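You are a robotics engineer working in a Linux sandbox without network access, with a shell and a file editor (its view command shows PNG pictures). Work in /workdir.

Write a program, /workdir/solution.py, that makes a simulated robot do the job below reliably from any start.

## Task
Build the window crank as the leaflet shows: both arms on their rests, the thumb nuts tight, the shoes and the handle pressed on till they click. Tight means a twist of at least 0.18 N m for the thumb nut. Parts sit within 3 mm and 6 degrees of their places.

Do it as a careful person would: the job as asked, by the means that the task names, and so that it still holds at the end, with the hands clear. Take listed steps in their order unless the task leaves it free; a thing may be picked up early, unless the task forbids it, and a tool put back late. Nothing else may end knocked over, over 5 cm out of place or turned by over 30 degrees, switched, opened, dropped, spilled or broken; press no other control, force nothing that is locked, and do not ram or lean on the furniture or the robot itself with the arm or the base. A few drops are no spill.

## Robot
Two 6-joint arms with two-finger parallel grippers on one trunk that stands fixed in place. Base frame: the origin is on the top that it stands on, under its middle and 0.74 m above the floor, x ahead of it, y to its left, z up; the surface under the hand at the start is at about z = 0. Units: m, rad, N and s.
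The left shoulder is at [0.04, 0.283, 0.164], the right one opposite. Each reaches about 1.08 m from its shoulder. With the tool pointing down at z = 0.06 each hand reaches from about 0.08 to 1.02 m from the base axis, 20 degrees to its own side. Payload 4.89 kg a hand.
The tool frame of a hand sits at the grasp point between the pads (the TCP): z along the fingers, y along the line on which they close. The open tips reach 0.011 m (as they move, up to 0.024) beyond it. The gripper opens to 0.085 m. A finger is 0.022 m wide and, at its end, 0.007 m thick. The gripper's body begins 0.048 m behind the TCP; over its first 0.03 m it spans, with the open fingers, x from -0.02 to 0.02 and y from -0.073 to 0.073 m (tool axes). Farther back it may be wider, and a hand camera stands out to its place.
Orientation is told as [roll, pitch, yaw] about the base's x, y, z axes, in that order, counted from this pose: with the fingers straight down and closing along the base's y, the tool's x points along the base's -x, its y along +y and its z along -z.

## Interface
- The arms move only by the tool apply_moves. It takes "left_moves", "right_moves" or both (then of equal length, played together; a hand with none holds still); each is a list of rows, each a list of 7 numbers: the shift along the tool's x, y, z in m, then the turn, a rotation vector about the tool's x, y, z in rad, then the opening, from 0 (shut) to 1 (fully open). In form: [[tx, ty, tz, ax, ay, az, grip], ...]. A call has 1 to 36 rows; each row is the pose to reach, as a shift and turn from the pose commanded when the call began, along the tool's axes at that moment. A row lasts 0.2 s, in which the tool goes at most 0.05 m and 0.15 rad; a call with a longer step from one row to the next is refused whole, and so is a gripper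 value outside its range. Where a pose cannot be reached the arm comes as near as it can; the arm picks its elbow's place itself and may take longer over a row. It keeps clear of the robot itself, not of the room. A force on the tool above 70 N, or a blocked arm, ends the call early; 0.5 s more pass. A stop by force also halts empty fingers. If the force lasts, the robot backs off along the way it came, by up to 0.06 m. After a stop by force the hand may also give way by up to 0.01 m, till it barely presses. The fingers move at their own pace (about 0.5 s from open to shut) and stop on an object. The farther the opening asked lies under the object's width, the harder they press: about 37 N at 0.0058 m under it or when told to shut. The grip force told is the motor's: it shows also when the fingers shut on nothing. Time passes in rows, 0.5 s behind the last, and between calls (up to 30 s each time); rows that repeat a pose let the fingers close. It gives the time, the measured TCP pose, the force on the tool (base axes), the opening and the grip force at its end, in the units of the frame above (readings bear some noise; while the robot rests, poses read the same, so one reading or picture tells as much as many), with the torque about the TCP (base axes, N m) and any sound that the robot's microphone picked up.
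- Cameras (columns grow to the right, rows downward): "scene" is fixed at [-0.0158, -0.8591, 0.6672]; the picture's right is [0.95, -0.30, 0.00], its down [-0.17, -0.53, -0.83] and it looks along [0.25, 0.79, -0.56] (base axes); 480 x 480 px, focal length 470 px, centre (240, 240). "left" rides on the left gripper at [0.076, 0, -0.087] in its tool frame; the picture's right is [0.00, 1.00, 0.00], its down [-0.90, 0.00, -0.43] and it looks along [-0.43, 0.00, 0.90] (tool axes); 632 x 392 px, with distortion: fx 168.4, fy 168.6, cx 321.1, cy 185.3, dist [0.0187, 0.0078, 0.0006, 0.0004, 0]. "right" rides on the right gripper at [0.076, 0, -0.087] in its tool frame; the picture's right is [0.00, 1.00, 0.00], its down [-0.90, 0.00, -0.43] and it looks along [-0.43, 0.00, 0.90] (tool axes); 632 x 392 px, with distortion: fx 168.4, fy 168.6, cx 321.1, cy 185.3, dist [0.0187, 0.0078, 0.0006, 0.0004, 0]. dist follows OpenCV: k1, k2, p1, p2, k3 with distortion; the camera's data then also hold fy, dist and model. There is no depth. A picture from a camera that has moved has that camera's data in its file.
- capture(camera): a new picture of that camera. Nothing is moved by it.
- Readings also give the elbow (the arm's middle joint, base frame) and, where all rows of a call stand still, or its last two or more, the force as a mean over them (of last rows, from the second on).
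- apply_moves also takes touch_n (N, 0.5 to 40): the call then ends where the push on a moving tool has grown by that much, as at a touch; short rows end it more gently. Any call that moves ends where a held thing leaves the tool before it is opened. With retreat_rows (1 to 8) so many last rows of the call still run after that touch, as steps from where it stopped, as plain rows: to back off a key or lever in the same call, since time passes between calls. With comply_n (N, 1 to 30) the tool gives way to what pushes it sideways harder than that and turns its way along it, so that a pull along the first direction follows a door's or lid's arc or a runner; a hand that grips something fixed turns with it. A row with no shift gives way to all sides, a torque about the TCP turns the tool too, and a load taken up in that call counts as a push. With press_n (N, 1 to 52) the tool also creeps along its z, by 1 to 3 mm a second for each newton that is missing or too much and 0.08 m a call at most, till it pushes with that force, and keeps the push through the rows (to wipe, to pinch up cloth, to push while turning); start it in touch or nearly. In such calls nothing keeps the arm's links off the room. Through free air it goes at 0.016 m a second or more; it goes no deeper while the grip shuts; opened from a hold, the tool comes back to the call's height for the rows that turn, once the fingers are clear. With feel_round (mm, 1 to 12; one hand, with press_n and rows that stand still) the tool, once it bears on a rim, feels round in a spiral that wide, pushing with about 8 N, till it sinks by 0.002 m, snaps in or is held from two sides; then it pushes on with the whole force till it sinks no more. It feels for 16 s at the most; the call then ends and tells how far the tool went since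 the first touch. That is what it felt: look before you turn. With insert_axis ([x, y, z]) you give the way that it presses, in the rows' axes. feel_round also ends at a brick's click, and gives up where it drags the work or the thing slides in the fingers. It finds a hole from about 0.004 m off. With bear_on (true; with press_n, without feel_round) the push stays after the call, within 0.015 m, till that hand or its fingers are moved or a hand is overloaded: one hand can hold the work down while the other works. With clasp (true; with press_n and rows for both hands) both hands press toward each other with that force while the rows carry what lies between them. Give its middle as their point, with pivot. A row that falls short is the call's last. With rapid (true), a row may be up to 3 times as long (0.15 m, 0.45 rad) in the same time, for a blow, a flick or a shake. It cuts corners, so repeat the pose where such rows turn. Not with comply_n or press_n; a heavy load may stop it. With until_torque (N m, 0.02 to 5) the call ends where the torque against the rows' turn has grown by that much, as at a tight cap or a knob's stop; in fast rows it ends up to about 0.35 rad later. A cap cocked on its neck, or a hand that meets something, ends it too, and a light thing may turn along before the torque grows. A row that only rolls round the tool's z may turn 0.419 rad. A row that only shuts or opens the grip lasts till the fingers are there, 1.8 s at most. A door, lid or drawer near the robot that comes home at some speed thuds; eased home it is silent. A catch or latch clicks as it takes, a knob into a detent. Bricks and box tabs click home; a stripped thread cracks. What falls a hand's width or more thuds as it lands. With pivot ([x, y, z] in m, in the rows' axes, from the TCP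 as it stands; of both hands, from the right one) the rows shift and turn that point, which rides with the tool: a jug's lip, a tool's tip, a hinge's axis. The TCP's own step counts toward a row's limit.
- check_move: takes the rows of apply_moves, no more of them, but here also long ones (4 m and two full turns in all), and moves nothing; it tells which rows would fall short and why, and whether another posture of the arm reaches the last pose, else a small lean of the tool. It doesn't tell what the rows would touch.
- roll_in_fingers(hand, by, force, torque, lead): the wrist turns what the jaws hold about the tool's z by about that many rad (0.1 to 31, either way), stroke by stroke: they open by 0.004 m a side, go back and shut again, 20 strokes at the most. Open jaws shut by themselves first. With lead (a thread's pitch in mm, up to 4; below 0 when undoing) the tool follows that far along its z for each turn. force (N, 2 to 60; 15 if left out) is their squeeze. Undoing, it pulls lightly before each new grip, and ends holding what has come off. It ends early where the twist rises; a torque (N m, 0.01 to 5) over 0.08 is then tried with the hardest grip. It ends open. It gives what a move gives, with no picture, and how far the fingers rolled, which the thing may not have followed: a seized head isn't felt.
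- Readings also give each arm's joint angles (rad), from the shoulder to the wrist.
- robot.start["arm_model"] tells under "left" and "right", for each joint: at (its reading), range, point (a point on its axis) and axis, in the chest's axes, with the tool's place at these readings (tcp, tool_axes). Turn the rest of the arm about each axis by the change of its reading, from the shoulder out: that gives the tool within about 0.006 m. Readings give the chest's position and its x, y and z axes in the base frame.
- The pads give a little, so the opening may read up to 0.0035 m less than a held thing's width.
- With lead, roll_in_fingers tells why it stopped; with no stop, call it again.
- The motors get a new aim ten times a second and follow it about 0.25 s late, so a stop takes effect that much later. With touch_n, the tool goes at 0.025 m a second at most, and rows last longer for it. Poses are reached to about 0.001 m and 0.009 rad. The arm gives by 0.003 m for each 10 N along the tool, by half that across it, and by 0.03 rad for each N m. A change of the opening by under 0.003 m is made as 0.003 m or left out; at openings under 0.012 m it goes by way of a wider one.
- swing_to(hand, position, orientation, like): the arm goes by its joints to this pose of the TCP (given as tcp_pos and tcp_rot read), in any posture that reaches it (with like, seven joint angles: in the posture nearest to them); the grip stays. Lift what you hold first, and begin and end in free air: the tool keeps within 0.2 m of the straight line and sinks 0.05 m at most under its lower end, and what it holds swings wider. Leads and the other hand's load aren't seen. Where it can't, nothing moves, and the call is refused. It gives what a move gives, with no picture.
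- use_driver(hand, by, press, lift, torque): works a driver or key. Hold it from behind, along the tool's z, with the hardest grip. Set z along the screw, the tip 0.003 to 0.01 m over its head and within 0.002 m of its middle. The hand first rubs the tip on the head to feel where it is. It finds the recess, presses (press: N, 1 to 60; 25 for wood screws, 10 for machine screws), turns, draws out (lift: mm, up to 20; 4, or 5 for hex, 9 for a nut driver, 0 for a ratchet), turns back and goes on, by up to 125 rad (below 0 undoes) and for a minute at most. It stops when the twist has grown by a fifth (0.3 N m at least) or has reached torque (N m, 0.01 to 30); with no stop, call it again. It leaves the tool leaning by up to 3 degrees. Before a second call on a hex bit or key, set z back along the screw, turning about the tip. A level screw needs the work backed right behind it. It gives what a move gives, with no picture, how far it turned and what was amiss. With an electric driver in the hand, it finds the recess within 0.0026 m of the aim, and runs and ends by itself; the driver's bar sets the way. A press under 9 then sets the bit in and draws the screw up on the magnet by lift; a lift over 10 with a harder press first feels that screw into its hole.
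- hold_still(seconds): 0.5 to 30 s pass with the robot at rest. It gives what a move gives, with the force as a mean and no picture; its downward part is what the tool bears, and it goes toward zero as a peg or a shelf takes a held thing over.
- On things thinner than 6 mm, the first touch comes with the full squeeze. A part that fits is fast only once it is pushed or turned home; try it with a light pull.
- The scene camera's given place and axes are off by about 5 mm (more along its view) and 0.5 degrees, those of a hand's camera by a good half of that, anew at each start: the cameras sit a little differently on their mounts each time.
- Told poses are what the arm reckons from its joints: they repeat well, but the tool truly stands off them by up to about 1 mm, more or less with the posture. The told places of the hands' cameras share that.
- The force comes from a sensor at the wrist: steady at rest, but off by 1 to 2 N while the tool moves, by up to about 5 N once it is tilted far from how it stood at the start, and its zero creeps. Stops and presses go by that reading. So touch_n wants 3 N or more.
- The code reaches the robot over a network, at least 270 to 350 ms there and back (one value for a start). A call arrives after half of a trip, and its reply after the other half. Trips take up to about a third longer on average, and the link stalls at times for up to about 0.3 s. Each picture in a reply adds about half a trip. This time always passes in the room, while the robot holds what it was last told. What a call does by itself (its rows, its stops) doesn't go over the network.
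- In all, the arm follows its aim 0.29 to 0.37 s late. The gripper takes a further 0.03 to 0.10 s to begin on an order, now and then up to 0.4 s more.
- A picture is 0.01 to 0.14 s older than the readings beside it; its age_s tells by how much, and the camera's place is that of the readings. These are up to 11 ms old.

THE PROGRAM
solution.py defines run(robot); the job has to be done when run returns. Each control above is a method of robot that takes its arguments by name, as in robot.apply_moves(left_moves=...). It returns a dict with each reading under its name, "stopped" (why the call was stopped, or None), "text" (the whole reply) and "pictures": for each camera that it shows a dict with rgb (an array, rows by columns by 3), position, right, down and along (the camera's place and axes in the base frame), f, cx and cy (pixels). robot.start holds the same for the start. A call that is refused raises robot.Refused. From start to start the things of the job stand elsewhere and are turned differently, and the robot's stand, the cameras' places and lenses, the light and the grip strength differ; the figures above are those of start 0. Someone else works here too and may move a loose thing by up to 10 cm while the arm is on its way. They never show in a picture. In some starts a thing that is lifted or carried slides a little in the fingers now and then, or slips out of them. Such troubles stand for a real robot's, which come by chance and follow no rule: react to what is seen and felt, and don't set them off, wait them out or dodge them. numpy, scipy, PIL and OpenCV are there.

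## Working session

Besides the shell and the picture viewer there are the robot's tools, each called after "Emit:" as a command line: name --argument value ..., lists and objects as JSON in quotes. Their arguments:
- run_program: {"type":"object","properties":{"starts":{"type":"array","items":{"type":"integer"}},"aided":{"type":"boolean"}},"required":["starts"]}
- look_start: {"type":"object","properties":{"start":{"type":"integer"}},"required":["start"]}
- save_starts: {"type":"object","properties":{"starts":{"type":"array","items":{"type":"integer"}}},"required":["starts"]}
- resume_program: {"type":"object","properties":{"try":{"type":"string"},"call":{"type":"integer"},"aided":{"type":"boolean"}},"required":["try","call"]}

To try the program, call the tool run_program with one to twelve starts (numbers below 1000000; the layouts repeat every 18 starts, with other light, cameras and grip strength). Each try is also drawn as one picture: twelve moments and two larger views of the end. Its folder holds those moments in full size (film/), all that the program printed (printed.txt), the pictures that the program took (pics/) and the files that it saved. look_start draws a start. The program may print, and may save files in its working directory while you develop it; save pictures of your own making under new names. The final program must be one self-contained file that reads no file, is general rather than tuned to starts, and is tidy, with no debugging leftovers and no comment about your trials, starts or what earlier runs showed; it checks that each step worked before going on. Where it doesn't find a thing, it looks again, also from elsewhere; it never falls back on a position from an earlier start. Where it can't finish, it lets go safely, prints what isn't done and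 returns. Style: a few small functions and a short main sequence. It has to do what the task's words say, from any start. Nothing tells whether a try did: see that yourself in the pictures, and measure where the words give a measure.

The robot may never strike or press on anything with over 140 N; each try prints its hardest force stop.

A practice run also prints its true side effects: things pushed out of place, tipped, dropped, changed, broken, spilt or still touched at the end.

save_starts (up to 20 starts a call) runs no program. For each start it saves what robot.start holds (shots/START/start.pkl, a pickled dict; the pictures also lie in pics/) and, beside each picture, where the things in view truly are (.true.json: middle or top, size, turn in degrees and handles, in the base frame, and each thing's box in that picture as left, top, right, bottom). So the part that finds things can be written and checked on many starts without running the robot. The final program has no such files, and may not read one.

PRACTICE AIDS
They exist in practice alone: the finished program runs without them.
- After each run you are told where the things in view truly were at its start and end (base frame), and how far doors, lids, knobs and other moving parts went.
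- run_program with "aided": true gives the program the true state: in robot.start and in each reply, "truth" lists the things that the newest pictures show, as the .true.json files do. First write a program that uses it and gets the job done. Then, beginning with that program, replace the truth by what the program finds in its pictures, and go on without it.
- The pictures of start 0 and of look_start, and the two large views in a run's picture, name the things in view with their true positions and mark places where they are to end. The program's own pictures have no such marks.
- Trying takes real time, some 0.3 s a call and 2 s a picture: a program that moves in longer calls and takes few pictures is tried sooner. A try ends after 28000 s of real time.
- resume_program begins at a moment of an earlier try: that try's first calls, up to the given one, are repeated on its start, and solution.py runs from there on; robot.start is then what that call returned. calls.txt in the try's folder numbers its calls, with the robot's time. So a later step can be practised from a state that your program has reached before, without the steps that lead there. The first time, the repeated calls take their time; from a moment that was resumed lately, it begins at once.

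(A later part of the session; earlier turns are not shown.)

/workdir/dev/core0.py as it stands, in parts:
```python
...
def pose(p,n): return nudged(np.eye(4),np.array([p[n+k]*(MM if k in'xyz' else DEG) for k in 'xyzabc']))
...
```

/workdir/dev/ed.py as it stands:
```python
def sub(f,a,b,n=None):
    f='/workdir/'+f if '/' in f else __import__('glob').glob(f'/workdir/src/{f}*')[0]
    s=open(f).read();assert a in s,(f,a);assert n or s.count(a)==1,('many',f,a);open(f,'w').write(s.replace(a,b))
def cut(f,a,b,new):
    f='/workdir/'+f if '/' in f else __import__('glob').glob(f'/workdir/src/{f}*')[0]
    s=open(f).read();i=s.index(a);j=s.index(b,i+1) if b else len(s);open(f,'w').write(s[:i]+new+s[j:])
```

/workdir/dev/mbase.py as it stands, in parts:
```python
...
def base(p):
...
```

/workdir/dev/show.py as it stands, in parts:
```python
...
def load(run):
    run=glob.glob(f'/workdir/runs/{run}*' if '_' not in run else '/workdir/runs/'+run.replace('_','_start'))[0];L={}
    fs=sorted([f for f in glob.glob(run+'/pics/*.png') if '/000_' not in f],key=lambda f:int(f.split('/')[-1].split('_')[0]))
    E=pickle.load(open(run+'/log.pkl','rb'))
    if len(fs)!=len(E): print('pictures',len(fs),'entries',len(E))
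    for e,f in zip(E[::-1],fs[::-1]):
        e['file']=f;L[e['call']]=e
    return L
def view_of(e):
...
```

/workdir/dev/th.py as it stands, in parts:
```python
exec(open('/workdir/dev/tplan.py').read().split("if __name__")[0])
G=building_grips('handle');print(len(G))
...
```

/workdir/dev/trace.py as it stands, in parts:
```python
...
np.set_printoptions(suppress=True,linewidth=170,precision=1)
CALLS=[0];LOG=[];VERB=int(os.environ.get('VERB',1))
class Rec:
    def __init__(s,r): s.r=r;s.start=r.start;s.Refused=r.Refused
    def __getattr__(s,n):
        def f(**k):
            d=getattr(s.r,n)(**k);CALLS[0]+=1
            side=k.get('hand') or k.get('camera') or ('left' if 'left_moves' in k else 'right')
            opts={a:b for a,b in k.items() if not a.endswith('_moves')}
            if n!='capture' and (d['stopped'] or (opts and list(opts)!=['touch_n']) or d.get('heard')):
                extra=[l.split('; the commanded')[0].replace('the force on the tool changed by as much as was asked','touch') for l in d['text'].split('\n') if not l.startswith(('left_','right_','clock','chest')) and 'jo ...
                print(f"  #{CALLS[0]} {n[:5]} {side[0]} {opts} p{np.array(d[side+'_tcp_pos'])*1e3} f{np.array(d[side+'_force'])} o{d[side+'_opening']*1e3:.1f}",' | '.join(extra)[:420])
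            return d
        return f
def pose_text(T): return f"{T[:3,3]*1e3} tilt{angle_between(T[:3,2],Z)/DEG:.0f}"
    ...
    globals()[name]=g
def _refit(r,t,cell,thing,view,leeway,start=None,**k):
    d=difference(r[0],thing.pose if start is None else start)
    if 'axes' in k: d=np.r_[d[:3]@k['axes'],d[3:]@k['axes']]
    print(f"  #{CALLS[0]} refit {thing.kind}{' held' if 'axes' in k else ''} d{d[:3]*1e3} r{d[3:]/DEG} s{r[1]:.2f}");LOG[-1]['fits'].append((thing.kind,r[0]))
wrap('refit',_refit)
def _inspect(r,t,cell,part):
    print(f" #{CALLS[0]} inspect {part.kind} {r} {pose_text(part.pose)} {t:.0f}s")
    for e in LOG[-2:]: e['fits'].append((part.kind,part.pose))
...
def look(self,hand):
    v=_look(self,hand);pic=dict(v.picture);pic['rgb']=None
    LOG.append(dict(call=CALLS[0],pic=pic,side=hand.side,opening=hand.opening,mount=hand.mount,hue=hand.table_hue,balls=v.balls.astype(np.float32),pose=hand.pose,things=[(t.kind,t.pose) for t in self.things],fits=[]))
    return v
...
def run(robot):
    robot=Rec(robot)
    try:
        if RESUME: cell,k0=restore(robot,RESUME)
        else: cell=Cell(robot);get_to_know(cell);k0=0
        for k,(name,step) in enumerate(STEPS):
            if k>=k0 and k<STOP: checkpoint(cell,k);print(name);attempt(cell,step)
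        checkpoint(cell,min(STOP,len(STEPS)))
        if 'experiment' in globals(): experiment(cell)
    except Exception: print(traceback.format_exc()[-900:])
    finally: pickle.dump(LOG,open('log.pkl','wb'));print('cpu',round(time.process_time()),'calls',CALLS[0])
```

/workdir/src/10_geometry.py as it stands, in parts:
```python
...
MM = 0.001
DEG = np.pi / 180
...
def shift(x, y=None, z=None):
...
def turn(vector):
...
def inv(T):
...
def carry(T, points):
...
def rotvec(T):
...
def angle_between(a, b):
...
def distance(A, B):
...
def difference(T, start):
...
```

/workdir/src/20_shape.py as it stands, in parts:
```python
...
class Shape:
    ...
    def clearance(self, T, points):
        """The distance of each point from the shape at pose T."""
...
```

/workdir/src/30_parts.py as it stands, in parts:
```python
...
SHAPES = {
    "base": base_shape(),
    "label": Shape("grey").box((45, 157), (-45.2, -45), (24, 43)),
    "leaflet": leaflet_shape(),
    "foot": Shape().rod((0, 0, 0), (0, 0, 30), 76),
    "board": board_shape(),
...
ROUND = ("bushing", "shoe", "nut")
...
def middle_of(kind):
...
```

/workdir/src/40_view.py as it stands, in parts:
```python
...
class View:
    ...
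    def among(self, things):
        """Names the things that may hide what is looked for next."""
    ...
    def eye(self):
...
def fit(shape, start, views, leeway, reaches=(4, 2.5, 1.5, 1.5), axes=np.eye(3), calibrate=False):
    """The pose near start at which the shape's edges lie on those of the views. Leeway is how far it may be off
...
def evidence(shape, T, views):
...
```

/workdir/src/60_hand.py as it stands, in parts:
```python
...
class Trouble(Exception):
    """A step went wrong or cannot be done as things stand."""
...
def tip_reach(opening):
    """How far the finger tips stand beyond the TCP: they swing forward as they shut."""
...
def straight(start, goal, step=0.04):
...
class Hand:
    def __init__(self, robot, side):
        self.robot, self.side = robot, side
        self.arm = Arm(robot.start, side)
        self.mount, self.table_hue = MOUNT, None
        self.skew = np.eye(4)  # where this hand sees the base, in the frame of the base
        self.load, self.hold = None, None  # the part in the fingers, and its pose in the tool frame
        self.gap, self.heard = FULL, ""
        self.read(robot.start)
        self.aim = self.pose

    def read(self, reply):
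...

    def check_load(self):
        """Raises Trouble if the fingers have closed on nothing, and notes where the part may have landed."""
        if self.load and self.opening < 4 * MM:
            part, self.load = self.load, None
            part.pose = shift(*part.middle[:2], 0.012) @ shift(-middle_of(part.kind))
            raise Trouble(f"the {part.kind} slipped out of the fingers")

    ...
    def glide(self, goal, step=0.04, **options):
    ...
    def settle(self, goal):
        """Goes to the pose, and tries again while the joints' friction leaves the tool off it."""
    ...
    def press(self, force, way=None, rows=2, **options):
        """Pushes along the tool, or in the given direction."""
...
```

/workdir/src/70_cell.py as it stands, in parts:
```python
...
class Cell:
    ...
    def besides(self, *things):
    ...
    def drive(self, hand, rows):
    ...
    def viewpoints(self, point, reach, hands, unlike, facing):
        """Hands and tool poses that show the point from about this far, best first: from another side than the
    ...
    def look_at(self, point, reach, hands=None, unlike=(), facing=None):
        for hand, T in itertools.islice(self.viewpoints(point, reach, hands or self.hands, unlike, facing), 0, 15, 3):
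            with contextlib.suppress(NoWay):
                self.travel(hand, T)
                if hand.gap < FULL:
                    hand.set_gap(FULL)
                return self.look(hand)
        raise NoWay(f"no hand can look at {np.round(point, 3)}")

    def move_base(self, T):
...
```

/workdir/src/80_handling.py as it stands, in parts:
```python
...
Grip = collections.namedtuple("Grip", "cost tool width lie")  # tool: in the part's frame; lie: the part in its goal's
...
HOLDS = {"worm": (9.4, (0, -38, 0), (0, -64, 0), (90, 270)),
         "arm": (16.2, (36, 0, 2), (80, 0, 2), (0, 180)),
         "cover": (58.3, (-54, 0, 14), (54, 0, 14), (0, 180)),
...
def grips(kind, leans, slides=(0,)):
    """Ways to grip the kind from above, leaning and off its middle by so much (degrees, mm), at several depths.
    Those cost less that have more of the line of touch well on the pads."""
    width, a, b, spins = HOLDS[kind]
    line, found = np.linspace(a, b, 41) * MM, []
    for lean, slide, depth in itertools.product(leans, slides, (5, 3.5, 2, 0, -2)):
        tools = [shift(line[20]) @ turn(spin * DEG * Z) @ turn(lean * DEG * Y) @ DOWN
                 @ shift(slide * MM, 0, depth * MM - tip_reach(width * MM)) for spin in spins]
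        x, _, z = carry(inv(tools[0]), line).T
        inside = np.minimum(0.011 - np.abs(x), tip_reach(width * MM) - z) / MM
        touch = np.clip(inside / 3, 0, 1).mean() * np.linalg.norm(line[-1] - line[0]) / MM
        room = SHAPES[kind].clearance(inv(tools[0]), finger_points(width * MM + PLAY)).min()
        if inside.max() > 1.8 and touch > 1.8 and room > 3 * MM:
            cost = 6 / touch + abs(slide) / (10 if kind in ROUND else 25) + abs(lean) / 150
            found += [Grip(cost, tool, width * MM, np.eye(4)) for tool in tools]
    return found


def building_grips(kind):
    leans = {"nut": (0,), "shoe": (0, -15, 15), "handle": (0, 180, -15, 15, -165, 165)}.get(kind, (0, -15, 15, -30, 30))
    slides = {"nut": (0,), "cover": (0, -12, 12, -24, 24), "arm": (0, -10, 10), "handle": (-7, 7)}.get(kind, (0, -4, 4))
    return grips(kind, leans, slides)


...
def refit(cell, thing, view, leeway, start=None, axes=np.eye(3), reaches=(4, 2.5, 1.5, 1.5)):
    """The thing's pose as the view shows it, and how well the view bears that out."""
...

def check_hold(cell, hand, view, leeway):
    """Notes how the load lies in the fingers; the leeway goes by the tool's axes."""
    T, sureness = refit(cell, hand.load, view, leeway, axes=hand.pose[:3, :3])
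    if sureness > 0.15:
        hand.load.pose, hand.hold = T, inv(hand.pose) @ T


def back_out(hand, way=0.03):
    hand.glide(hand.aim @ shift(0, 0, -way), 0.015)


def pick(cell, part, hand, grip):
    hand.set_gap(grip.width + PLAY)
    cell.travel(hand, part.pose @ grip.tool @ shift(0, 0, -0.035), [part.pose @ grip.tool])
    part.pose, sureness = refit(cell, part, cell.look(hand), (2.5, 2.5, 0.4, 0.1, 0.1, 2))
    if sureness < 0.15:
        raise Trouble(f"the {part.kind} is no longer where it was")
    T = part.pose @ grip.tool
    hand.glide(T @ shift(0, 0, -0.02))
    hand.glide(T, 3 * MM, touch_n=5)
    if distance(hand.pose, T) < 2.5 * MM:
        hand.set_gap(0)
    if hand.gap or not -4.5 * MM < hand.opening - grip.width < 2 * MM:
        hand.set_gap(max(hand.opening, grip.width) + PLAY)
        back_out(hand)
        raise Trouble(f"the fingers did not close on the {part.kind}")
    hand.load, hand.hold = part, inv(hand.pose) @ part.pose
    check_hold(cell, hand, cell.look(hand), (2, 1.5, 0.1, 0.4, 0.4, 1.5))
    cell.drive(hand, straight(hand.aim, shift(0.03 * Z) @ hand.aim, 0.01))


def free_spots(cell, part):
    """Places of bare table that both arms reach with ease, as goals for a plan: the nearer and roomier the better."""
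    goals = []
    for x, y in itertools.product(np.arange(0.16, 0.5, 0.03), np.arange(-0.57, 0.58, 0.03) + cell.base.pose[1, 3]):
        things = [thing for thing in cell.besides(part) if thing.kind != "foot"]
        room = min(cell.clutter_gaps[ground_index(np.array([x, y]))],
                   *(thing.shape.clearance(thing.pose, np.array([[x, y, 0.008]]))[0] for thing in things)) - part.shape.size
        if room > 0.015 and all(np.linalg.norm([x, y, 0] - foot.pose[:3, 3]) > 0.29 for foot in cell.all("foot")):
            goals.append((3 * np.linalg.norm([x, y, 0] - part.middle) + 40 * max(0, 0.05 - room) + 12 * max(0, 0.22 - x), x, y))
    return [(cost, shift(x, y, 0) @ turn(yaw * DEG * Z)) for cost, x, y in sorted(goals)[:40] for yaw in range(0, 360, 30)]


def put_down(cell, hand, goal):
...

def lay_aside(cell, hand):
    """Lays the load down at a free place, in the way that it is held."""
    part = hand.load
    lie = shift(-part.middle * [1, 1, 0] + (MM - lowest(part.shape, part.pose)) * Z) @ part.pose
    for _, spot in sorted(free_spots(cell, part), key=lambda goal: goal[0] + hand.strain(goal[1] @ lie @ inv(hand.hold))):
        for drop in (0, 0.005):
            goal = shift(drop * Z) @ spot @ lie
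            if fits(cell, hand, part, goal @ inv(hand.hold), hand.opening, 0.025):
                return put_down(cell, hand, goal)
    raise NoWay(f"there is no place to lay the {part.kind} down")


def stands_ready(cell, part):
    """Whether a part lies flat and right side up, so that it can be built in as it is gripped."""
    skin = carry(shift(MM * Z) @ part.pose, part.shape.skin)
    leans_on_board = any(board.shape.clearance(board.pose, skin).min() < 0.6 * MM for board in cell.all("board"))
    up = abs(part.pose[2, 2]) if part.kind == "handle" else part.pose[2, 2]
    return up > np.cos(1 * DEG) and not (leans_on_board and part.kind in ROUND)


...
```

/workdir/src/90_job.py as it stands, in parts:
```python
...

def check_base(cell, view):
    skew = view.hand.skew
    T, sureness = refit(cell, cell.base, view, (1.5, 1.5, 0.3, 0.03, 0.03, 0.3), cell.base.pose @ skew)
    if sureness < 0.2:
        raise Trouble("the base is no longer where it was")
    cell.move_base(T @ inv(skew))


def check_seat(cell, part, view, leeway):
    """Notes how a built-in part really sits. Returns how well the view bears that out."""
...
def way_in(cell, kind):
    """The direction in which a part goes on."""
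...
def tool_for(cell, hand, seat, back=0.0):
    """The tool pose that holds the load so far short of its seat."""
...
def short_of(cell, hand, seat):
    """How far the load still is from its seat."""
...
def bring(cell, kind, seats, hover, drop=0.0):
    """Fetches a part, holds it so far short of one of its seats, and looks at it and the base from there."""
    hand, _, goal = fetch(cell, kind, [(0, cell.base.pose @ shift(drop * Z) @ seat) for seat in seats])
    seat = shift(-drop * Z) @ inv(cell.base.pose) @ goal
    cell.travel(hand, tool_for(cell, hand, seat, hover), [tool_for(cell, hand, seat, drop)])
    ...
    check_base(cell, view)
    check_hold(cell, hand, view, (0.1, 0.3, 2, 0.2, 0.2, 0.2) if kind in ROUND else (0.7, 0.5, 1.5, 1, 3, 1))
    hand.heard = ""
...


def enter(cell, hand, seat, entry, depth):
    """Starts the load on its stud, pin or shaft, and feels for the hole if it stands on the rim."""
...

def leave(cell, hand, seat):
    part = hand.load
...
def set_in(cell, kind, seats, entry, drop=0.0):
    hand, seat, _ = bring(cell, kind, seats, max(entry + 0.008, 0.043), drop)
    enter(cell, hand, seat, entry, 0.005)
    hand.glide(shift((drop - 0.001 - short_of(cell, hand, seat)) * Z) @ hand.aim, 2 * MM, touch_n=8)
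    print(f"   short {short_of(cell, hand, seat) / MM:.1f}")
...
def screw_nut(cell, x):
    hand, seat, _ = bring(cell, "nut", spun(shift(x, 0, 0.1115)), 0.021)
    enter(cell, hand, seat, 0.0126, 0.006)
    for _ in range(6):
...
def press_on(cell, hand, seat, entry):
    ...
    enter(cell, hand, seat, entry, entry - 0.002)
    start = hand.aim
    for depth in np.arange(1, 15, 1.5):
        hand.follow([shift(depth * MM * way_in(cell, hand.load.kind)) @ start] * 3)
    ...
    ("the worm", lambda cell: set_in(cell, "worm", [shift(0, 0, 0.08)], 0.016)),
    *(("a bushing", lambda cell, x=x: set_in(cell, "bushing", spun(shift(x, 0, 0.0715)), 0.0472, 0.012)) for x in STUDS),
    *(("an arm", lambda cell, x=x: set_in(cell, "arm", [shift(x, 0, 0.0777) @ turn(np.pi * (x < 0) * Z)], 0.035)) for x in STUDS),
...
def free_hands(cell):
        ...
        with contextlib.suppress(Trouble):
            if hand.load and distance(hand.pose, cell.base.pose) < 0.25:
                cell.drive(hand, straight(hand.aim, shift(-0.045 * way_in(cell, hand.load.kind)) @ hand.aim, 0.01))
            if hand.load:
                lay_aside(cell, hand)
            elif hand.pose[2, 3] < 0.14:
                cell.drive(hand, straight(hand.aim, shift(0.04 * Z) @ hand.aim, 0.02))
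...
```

View /tmp/a.png

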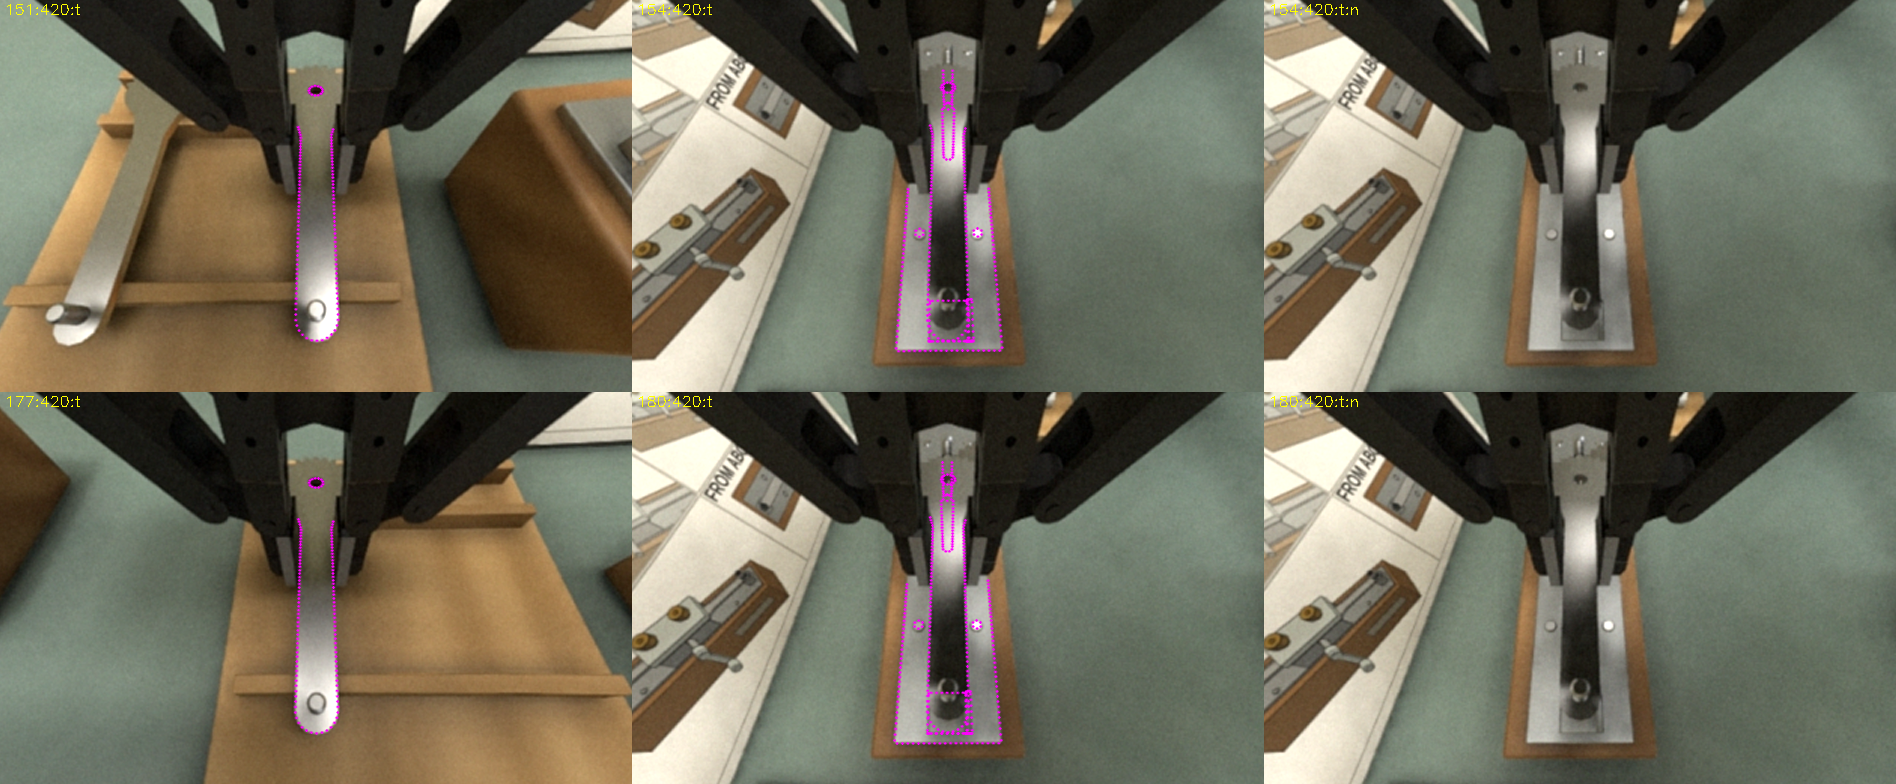

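```bash
cd /workdir && cat > dev/thold.py <<'E'
__name__='x'
exec(open('/workdir/dev/show.py').read())
import re
for run in sys.argv[1:]:
    L=load(run);cs=sorted(L);txt=open(glob.glob('/workdir/runs/'+run.replace('_','_start'))[0]+'/printed.txt').read()
    for a,b in zip(cs,cs[1:]):
        ea,eb=L[a],L[b]
        if len(ea['fits'])==1 and len(eb['fits'])>=2 and eb['fits'][0][0]=='base' and eb['fits'][1][0]==ea['fits'][0][0] and f'#{a} refit {ea["fits"][0][0]} held' in txt:
            kind=ea['fits'][0][0];sh=SHAPES[kind]
            if kind in ROUND: continue
            hold=inv(ea['pose'])@ea['fits'][0][1];v=view_of(eb);v.among([]);tool=eb['pose'];piv=shift(0,0,tip_reach(eb['opening'])-.004)
            out=[]
            for p in range(-15,16,3):
                T0=tool@piv@turn(p*DEG*Y)@inv(piv)@hold
                T=fit(sh,T0,[v],(1,.5,1,.5,1.5,.5),(3,2,1.5,1.5),tool[:3,:3])
                d=inv(piv)@inv(tool)@T@inv(hold)@piv
                out.append((evidence(sh,T,[v]),d[:3,3]*1e3,rotvec(d)/DEG))
            out.sort(key=lambda o:-o[0])
            va=view_of(ea).among([])
            print(run,b,kind,'hold',(inv(piv)@hold)[:3,3]*1e3,'o',round(eb['opening']*1e3,1),'ev0',round(evidence(sh,ea['fits'][0][1],[va])),'still',round(evidence(sh,tool@hold,[v])),*[f"{e:.0f} d{d} r{r}" for e,d,r in out[:2]])
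E
sed -i '1a np.set_printoptions(suppress=True,linewidth=170,precision=1)' dev/show.py; sed -i '2{h;d};3{G}' dev/show.py; head -4 dev/show.py; ./py dev/thold.py 021_43 021_36 020_2 018_2 009_2 010_2 011_2 2>&1 | grep -v pictures
```

```text
# show.py RUN call[:zoomwidth] ... ; draws the fits of these pictures
exec(open('/workdir/dev/core.py').read())
np.set_printoptions(suppress=True,linewidth=170,precision=1)
def load(run):
021_43 58 worm hold [-46.5  -0.3  -0.7] o 9.6 ev0 -13 still -19 -8 d[-0.6  0.   0.1] r[ 0.  11.9  0.2] -10 d[-0.4  0.1 -1.3] r[-0.  10.5 -0. ]
021_43 154 arm hold [-58.1   0.5   1.2] o 17.1 ev0 55 still -8 46 d[-0.6 -0.7  0.6] r[-0.1 -1.7  0.3] 45 d[ 1.1 -0.7  0.1] r[-0.1 -2.9  0.3]
021_43 180 arm hold [-57.9   0.3   0.9] o 17.1 ev0 56 still -14 47 d[ 0.2 -0.8  0.7] r[-0.1 -2.3  0.2] 47 d[-0.1 -0.8  0.7] r[-0.1 -1.7  0.2]
021_36 63 worm hold [-46.5  -0.4  -0.9] o 9.7 ev0 -5 still -14 -2 d[-0.2  0.6  0.6] r[ 0.  10.1  0.1] -8 d[-0.3 -0.2 -0.8] r[0.  5.2 0.1]
020_2 392 handle hold [-1.1  0.7  0.6] o 18.4 ev0 60 still 26 48 d[-0.3  0.3  0.8] r[-0.3  4.   0.9] 48 d[-0.3  0.3  1.1] r[-0.4  4.8  0.9]
018_2 364 handle hold [-2.1  0.8  0.4] o 18.4 ev0 64 still 32 50 d[-0.1  0.1  0.8] r[-0.1  4.2  0.7] 50 d[-0.1  0.1  0.5] r[-0.2  3.5  0.7]
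009_2 59 worm hold [-53.    0.2   0.4] o 9.5 ev0 -7 still -11 -0 d[0.7 0.3 1.6] r[-0.   7.2 -0.1] -1 d[0.5 0.3 2.4] r[-0.   8.9 -0.2]
010_2 131 arm hold [-57.7   0.8   3.1] o 17.6 ev0 61 still 6 64 d[ 0.8 -0.5  0.5] r[-0. -0. -0.] 63 d[ 0.7 -0.5  0.4] r[-0.   0.6 -0. ]
010_2 156 arm hold [-58.2   0.8   2.4] o 17.3 ev0 62 still -4 61 d[-0.5 -0.7 -0.1] r[-0.  -0.5  0.1] 60 d[-0.4 -0.7  0.1] r[-0.1 -1.   0.1]
010_2 186 cover hold [ 0.5  0.8 14. ] o 58.3 ev0 13 still -31 9 d[-1.   0.6  0.5] r[-0.1 -9.   1.8] 9 d[-0.2  0.6 -0.1] r[ 0.1 -1.5 -0.3]
011_2 203 cover hold [ 0.3  0.1 14.5] o 58.0 ev0 100 still 51 78 d[ 0.4 -0.2  0.2] r[ 0.  -0.2  0. ] 78 d[ 0.4 -0.2  0.2] r[ 0.  -0.2  0. ]
```

```bash
cd /workdir && cat > dev/t1.py <<'E'
__name__='x'
exec(open('/workdir/dev/show.py').read())
L=load('021_43')
ims=[]
for c in (151,154,177,180,56,58):
    if c not in L: print(sorted(L));continue
    im=view_of(L[c]).picture['rgb'][70:370,271:371]
    ims.append(cv2.resize(im,None,fx=3,fy=3,interpolation=cv2.INTER_CUBIC))
cv2.imwrite('/tmp/a.png',np.hstack(ims)[...,::-1])
E
./py dev/t1.py; grep -n "step 0" -A12 runs/021_start43/printed.txt
```

```text
[4, 6, 8, 11, 13, 15, 18, 20, 22, 25, 27, 30, 32, 34, 36, 38, 40, 42, 44, 46, 48, 51, 55, 58, 67, 71, 73, 76, 80, 88, 90, 94, 98, 101, 111, 115, 117, 121, 125, 128, 138, 141, 143, 147, 151, 154, 166, 168, 170, 173, 177, 180, 192, 194, 196, 198, 200, 202, 204, 206, 208, 211, 214, 216, 218, 220, 222, 224, 226, 229, 231, 233, 235, 237, 239, 241, 244, 246, 248, 250, 252, 254, 256]
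5:== step 0 at call 44
6-the worm
7- #48 inspect worm True [ 419.9 -334.5   25.3] tilt0 2s
8-  plan worm 0s right cost0.5 lean0/0 goal[351.1 -75.2  80.3] tilt0
9-  #51 refit worm d[-0.9  0.1 -0. ] r[-0.   0.  -2.7] s0.34
10-  #55 refit worm held d[ 0.  -0.2  0. ] r[-0.   0.2  0.4] s0.19
11-  #56 picked o9.6
12-  #58 refit base d[ 0.   0.1 -0. ] r[-0. -0.  0.] s0.44
13-  #58 refit worm held d[ 0.5 -0.8  2.6] r[0.1 4.4 1.3] s0.21
14-   short 0.7
15-  #67 refit base d[-0.  -0.  -0.1] r[-0. -0.  0.] s0.38
16-  #67 refit worm held d[ 0.3  0.1 -1.2] r[-0.9 -0.   0.9] s0.36
17-== step 1 at call 67
```

View /tmp/a.png

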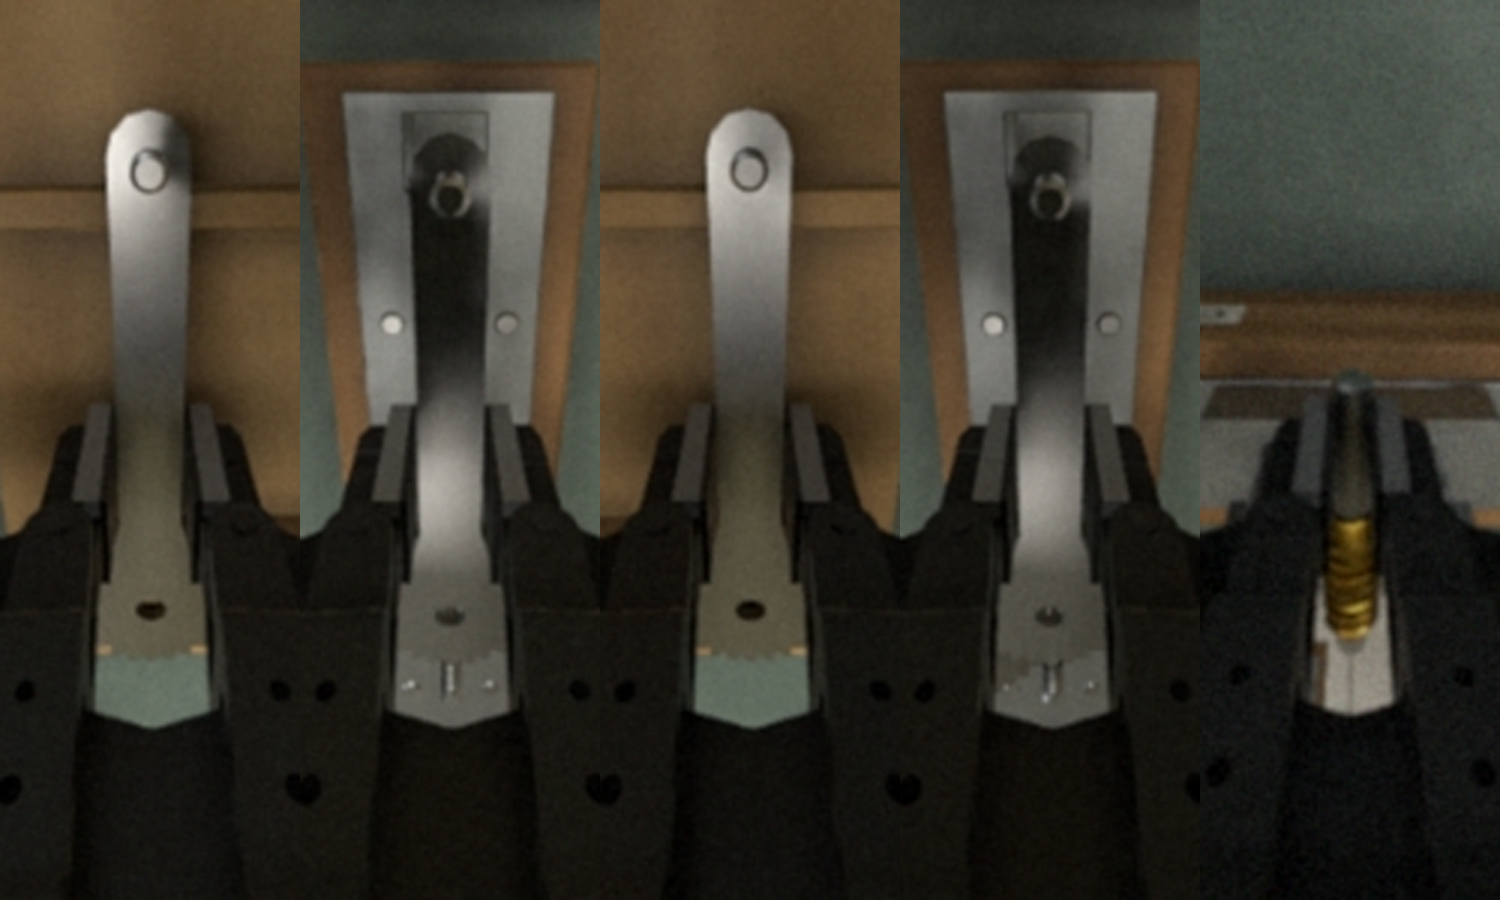

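```bash
cd /workdir && ls shots/0/pics; python3 -c "
import json;d=json.load(open('shots/0/pics/000_right.true.json'));print(str(d)[:1800])"; cat dev/core.py; cat py
```

```text
000_left.json
000_left.png
000_left.true.json
000_right.json
000_right.png
000_right.true.json
000_scene.json
000_scene.png
000_scene.true.json
{'time_s': 0.0, 'things': [{'name': 'crank operator base', 'centre': [0.333, -0.049, 0.056], 'size': [0.36, 0.09, 0.113], 'yaw': -90.0, 'tilt': 0, 'foot_top_z': [0.0, 0.113], 'box': [280, -34, 528, 62]}, {'name': 'bushing', 'centre': [0.281, 0.162, 0.011], 'size': [0.021, 0.021, 0.012], 'yaw': 177.0, 'tilt': 90, 'foot_top_z': [0.0, 0.021], 'box': [519, -32, 529, -12]}, {'name': 'gear arm', 'centre': [0.308, 0.315, 0.028], 'size': [0.157, 0.043, 0.014], 'yaw': 177.0, 'tilt': 0, 'foot_top_z': [0.021, 0.035], 'box': [568, -63, 671, 57]}, {'name': 'bushing', 'centre': [0.318, 0.367, 0.011], 'size': [0.021, 0.021, 0.012], 'yaw': -97.0, 'tilt': 36, 'foot_top_z': [0.0, 0.023], 'box': [631, -18, 665, 9]}, {'name': 'gear arm', 'centre': [0.303, 0.225, 0.028], 'size': [0.157, 0.043, 0.014], 'yaw': 177.0, 'tilt': 0, 'foot_top_z': [0.021, 0.035], 'box': [515, -48, 589, 58]}, {'name': 'worm shaft', 'centre': [0.355, -0.285, 0.025], 'size': [0.016, 0.016, 0.102], 'yaw': -90.0, 'tilt': 90, 'foot_top_z': [0.017, 0.033], 'box': [251, 6, 267, 78]}, {'name': 'gear cover', 'centre': [0.365, -0.437, 0.015], 'size': [0.112, 0.058, 0.018], 'yaw': 161.0, 'tilt': 17, 'foot_top_z': [-0.007, 0.036], 'box': [159, 3, 198, 89]}, {'name': 'thumb nut', 'centre': [0.265, -0.441, 0.009], 'size': [0.025, 0.025, 0.017], 'yaw': 176.0, 'tilt': 0, 'foot_top_z': [0.0, 0.017], 'box': [143, -35, 168, -13]}, {'name': 'thumb nut', 'centre': [0.442, -0.339, 0.009], 'size': [0.025, 0.025, 0.017], 'yaw':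 -85.0, 'tilt': 0, 'foot_top_z': [0.0, 0.017], 'box': [236, 90, 251, 105]}, {'name': 'crank handle', 'centre': [0.169, -0.335, 0.019], 'size': [0.019, 0.072, 0.046], 'yaw': -21.0, 'tilt': 90, 'foot_top_z': [0.009, 0.028]}, {'name': 'leaflet', 'centre': [0.535, 0.03, 0.133], 'size': [0.42, 0.193, 0.265], 'yaw': -89.0,
import os,gc,glob,pickle,sys,time,types
for f in sorted(glob.glob('/workdir/src/*.py')): exec(compile(open(f).read(),f,'exec'))
NAMES={'crank operator base':'base','gear parts board':'gear board','worm parts board':'worm board','worm shaft':'worm','gear arm':'arm','gear cover':'cover','crank handle':'handle','slide shoe':'shoe','thumb nut':'nut','bushing':'bushing','leaflet':'leaflet'}
def data(s,cal=True):
    gc.collect()
    d=pickle.load(open(glob.glob(f'/workdir/runs/00[78]_start{s}/data.pkl')[0],'rb'))
    H={k:types.SimpleNamespace(side=k,mount=MOUNT.copy(),arm=Arm(d['start'],k),table_hue=None) for k in('left','right')}
    for e in d['log']:
        h=H[e['side']];h.opening=e['opening']
        if h.table_hue is None: h.table_hue=table_hue(e['pic']['rgb'])
        B=[]
        for g,q in zip(H.values(),e['angles']): B+=g.arm.chain(q)[1:3 if g is h else 4]
        e['v']=View(e['pic'],h,np.concatenate(B)+[0,0,0,.012])
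    d['H']=H;d['get']=lambda k:[t for t in d['truth'] if NAMES.get(t['name'])==k]
    d['views']=lambda tag,side=None:[e['v'] for e in d['log'] if e['tag']==tag and side in(None,e['side'])]
    b=d['get']('base')[0];d['B']=shift(*b['centre'][:2],0)@turn(b['yaw']*DEG*Z)
    if cal:
        for k,h in H.items(): h.base=fit(SHAPES['base'],d['B'],d['views']('cal',k),(5,5,.5,.1,.1,2),(6,4,3,2,1.5,1.5),calibrate=True)
    return d
def draw(v,items,P,w,h,z,gain=None):
    rgb=v.picture['rgb'];gain=gain or min(2,110/np.median(rgb[:200]))
    u0=np.round(v.project(np.array(P,float))-[w/2,h/2]);M=np.array([[1/z,0,u0[0]],[0,1/z,u0[1]]])
    im=np.clip(cv2.warpAffine(rgb,M,(int(w*z),int(h*z)),flags=cv2.INTER_CUBIC|cv2.WARP_INVERSE_MAP)*float(gain),0,255).astype(np.uint8)
    for sh,T in items:
        Q=v.edges(sh,T,1.5)[0]
        for q in (v.project(Q)-u0)*z:
            if abs(q).max()<5000: cv2.circle(im,(int(q[0]*8),int(q[1]*8)),6,(255,0,255),-1,16,3)
    return im[::-1,::-1].copy()
def grid(ims,n):
    ims=list(ims)
    while len(ims)%n: ims.append(ims[0]*0)
    return np.vstack([np.hstack(ims[i:i+n]) for i in range(0,len(ims),n)])
def save(n,im): cv2.imwrite(n,np.ascontiguousarray(im[...,::-1]) if im.ndim==3 else im)
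np.set_printoptions(suppress=True,linewidth=170,precision=2)
#!/bin/bash
ulimit -v 3000000; export OPENBLAS_NUM_THREADS=1 OMP_NUM_THREADS=1; exec timeout ${T:-500} python3 -u "$@"
```

```bash
cd /workdir && ./py dev/show.py 021_43 192:n 208:300 211:300 211:300:n
```

```text
(no output)
```

View /tmp/a.png

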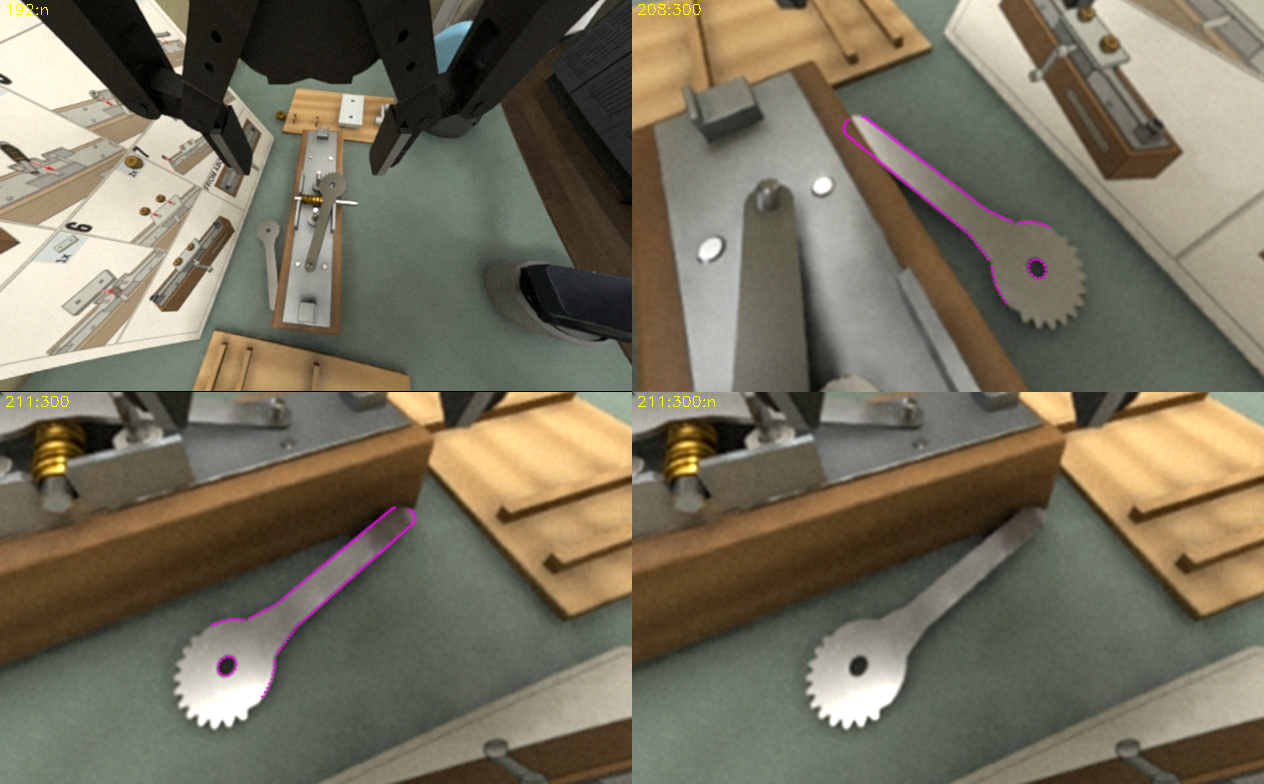

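```bash
cd /workdir && python3 - <<'E'
exec(open('dev/ed.py').read())
# never look with (and so open) a loaded hand
sub('70','''        for hand, T in itertools.islice(self.viewpoints(point, reach, hands or self.hands, unlike, facing), 0, 15, 3):''',
'''        hands = [hand for hand in hands or self.hands if not hand.load]
        for hand, T in itertools.islice(self.viewpoints(point, reach, hands, unlike, facing), 0, 15, 3):''')
sub('60','''        self.load, self.hold = None, None  # the part in the fingers, and its pose in the tool frame
''','''        self.load, self.hold = None, None  # the part in the fingers, and its pose in the tool frame
        self.source = None  # the pose in which that part lay
''')
sub('80','''"arm": (16.2, (36, 0, 2), (80, 0, 2), (0, 180)),''','''"arm": (16.2, (36, 0, 3.6), (66, 0, 3.6), (0, 180)),''')
sub('80','(5, 3.5, 2, 0, -2))','(7, 5, 3.5, 2, 0, -2))')
sub('80','''            cost = 6 / touch + abs(slide) / (10 if kind in ROUND else 25) + abs(lean) / 150
            found += [Grip(cost, tool, width * MM, np.eye(4)) for tool in tools]''','''            cost = 6 / touch - depth / 20 + abs(slide) / (10 if kind in ROUND else 25) + abs(lean) / 150
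            found += [Grip(cost + 1.5 * (kind not in ROUND and inv(tool)[0, 3] < -0.01), tool, width * MM, np.eye(4)) for tool in tools]''')
sub('80','''    Those cost less that have more of the line of touch well on the pads."""''','''    Those cost less that have more of the line of touch well on the pads, and the part's origin on the camera's side."""''')
sub('80','''"arm": (0, -10, 10),''','''"arm": (0, -3, 3),''')
cut('80','def check_hold','def back_out','''def check_hold(cell, hand, view):
    """Notes how the load lies in the fingers now: it may have slid along the pads, and tipped between them."""
    part, views, tip = hand.load, [view.among(cell.besides(hand.load))], hand.pose @ shift(0, 0, 0.02)
    small = part.kind in ROUND
    slides = [(0.8 * a, 0.6 * a) for a in range(-6, 7, 2)] if small else itertools.product((0, -3, 3, -6, 6), (0, -3, 3))
    starts = [tip @ shift(x * MM, 0, z * MM) @ turn(pitch * DEG * Y) @ inv(tip) @ part.pose
              for (x, z), pitch in itertools.product(slides, [0] if small else (0, -4, 4, -8, 8, -13, 13))]

    def merit(T):
        moved = difference(inv(tip) @ T @ inv(part.pose) @ tip, np.eye(4))
        return evidence(part.shape, T, views) - np.linalg.norm(moved[:3]) / MM - 0.3 * np.linalg.norm(moved[3:]) / DEG

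    leeway = (0.25, 0.3, 0.25, 0.2, 1, 0.2) if small else (1, 0.5, 1, 0.5, 1.5, 0.5)
    for reaches, kept in (((3,), 8), ((2.5, 1.5, 1.5), 1)):
        starts = sorted((fit(part.shape, T, views, leeway, reaches, tip[:3, :3]) for T in starts), key=merit)[-kept:]
    hand.carry_as(starts[0])


''')
sub('60','''    def check_load(self):''','''    def carry_as(self, T):
        """Notes the load's present pose."""
        self.load.pose, self.hold = T, inv(self.pose) @ T

    def check_load(self):''')
sub('80','''    hand.load, hand.hold = part, inv(hand.pose) @ part.pose
    check_hold(cell, hand, cell.look(hand), (2, 1.5, 0.1, 0.4, 0.4, 1.5))
''','''    hand.load, hand.source = part, part.pose
    hand.carry_as(refit(cell, part, cell.look(hand), (2, 1.5, 0.1, 0.4, 0.4, 1.5), axes=hand.pose[:3, :3])[0])
''')
cut('80','def lay_aside','def stands_ready','''def put_back(cell, hand):
    """Takes the load off the work, and lays it down where it came from."""
    part = hand.load
    if distance(part.pose, hand.source) > 0.01:
        way = -cell.base.pose[:3, 1] if part.kind == "handle" else Z
        cell.drive(hand, straight(hand.aim, shift(0.045 * way) @ hand.aim, 0.01))
        check_hold(cell, hand, cell.look(hand))
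    put_down(cell, hand, shift(MM * Z) @ hand.source)


''')
sub('80','''                   *(thing.shape.clearance(thing.pose, np.array([[x, y, 0.008]]))[0] for thing in things)) - part.shape.size''',
'''                   *(thing.shape.clearance(thing.pose, np.array([[x, y, 0.008]]))[0] for thing in things)) - radius''')
sub('80','''    goals = []
    for x, y in''','''    goals, radius = [], np.linalg.norm(part.shape.skin - middle_of(part.kind), axis=1).max()
    for x, y in''')
sub('90','''    check_hold(cell, hand, view, (0.1, 0.3, 2, 0.2, 0.2, 0.2) if kind in ROUND else (0.7, 0.5, 1.5, 1, 3, 1))''','''    check_hold(cell, hand, view)''')
cut('90','def enter','def leave','''def enter(cell, hand, seat, entry, depth=0.008):
    """Starts the load on its stud, pin or shaft, and feels for the hole if it meets something early."""
    hand.settle(tool_for(cell, hand, seat, entry + 0.005))
    touched = hand.glide(tool_for(cell, hand, seat, entry - depth), 1 * MM, touch_n=5)
    if touched and short_of(cell, hand, seat) > entry - 0.006:
        hand.press(8, way_in(cell, hand.load.kind), feel_round=4)


''')
sub('90','enter(cell, hand, seat, entry, 0.005)','enter(cell, hand, seat, entry)')
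sub('90','enter(cell, hand, seat, 0.0126, 0.006)','enter(cell, hand, seat, 0.0126)')
sub('90','''    start = hand.aim
''','''    if short_of(cell, hand, seat) > entry / 2:
        raise Trouble(f"the {hand.load.kind} does not go on")
    start = hand.aim
''')
sub('90','0.0472, 0.012))','0.0472, 0.018))')
sub('90','max(entry + 0.008, 0.043)','max(entry + 0.012, 0.05)')
sub('90','(drop - 0.001 - short_of','(drop - 0.003 - short_of')
sub('90','''    check_base(cell, view)
    check_seat(cell, part, view, leeway)
''','''    check_base(cell, view)
    seat = part.seat
    check_seat(cell, part, view, leeway)
    part.seat = seat
    cell.move_base(cell.base.pose)
''')
cut('90','            if hand.load and distance','            elif','''            if hand.load:
                put_back(cell, hand)
''')
sub('dev/tplan.py',',.012',',.018')
# tracing with truth
sub('dev/trace.py','''            side=k.get(''','''            if n=='capture': TRUTH[0]=d.get('truth')
            side=k.get(''')
sub('dev/trace.py','CALLS=[0];','CALLS=[0];TRUTH=[None];')
sub('dev/trace.py','''fits=[]))''','''fits=[],truth=TRUTH[0]))''')
sub('dev/trace.py','''def _refit(''','''def off(kind,T,R=np.eye(3)):
    tr=TRUTH[0]
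    if not tr: return ''
    while isinstance(tr,dict): tr=tr.get('things') or list(tr.values())[0]
    sk=SHAPES[kind].skin;m=carry(T,(sk.min(0)+sk.max(0))/2);c=[t for t in tr if kind in t['name'] and 'board' not in t['name']]
    if not c: return ''
    t=min(c,key=lambda t:np.linalg.norm(t['centre']-m));return f" ERR{(m-t['centre'])@R*1e3} t{t['tilt']}/{angle_between(T[:3,2],Z)/DEG:.0f}"
_ch=check_hold
def check_hold(cell,hand,view):
    tip=hand.pose@shift(0,0,.02);T0=hand.load.pose;t=time.process_time();_ch(cell,hand,view);T=hand.load.pose;d=difference(inv(tip)@T@inv(T0)@tip,np.eye(4));sh=hand.load.shape
    print(f"  #{CALLS[0]} HOLD {hand.load.kind} x{hand.hold[0,3]*1e3:.0f} d{d[:3]*1e3} r{d[3:]/DEG} ev{evidence(sh,T0,[view]):.0f}>{evidence(sh,T,[view]):.0f}{off(hand.load.kind,T,tip[:3,:3])} {time.process_time()-t:.0f}s");LOG[-1]['fits'].append((hand.load.kind,T));LOG[-1]['still']=T0
def _refit(''')
sub('dev/trace.py','''s{r[1]:.2f}");''','''s{r[1]:.2f}{off(thing.kind,r[0],k.get('axes',np.eye(3)))}");''')
sub('dev/trace.py','''{pose_text(part.pose)} {t:.0f}s")''','''{pose_text(part.pose)} {t:.0f}s{off(part.kind,part.pose)}")''')
sub('dev/trace.py','''opts={a:b for a,b in k.items() if not a.endswith('_moves')}''','''opts={a:b for a,b in k.items() if not a.endswith('_moves') and a not in('insert_axis','hand','by','force','torque','lead')}''')
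sub('dev/trace.py','''(d['stopped'] or (opts''','''(d['stopped'] or n[:4]=='roll' or (opts''')
sub('dev/trace.py','''not l.startswith(('left_','right_','clock','chest'))''','''not l.startswith(('left_','right_','clock','chest','truth'))''')
sub('dev/trace.py','''    finally: pickle.dump(LOG,open('log.pkl','wb'));print('cpu',round(time.process_time()),'calls',CALLS[0])''','''    finally: pickle.dump(LOG,open('log.pkl','wb'));print('cpu',round(time.process_time()),'calls',CALLS[0]);OUT.close()''')
sub('dev/trace.py','''class Rec:''','''OUT=open('trace.txt','w');_print=print
def print(*a,**k):
    _print(*a,**k,file=OUT,flush=True)
    if a and str(a[0]).startswith(('Trouble','cpu','Not','Done')) or a and 'Traceback' in str(a[0]): _print(*a,**k)
class Rec:''')
E
./py dev/tplan.py 0 1 2 3 4 5 9 13 16; ./mk
```

```text
0 wL-0.0 b[r90:30/30:30]L0.6 b[l33:18/15:0]L0.6 aR-0.0 aR-0.0 c[r17:17/0:0]R0.1 nR0.3 n[l0:15/15:0]R0.3 s[r0:0/0:0]R0.5(4s) sR0.7
1 wL-0.0 bR0.6 b[l36:21/15:0]L0.6 aR-0.0 aL0.1 cR0.1 nR0.3 n[l11:4/15:0]R0.3 sL0.5 sL0.8
2 wL-0.0 bR0.6 bR1.3 aL-0.0 aR-0.0 c[r18:18/0:0]R0.4 n[l0:0/0:0]L0.3 nR0.3 sR0.5 s[r0:0/0:0]L0.5
3 wR-0.0 b[r0:0/0:0]L0.6 bL0.6 aL-0.0 aL0.1 cL0.1 nR0.3 nR0.3 s[r94:19/45:30]R0.5 sL0.8
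4 wL-0.0 bL0.6 bL0.4 aR0.1 aL0.1 cR0.1 nR0.3 n[l12:4/15:0]R0.3 sL0.5 s[r0:0/0:0]R0.5
5 wL-0.0 b[l39:12/15:15]R0.6 bR1.0 aR-0.0 aL-0.0 cL0.1 nR0.3 n[r58:28/30:0]R0.3 sR0.5 sR0.8
9 wL-0.0 bR0.6 bR1.3 aR-0.0 aR0.1 cL0.1 n[r53:38/15:0]L0.3 nL0.3 sR0.5 sR0.5
13 wR-0.0 bL0.6 bR0.6 aL0.1 aL-0.0 c[r4:4/0:0]R0.1 nR0.3 n[r0:0/0:0]R0.3 sR0.7 s[r88:13/45:30]R0.5
16 wL-0.0 bR0.6 b[r35:11/15:30]L0.6 aL0.1 aR-0.0 c[r18:32/15:15]R0.1 nR0.3 nR0.3 s[l0:0/0:0]R0.5 s[r0:0/0:0]L0.5
RESUME=None
STOP=99
Traceback (most recent call last):
  File "<stdin>", line 93, in <module>
  File "<string>", line 3, in sub
AssertionError: ('many', '/workdir/dev/tplan.py', ',.012')
```

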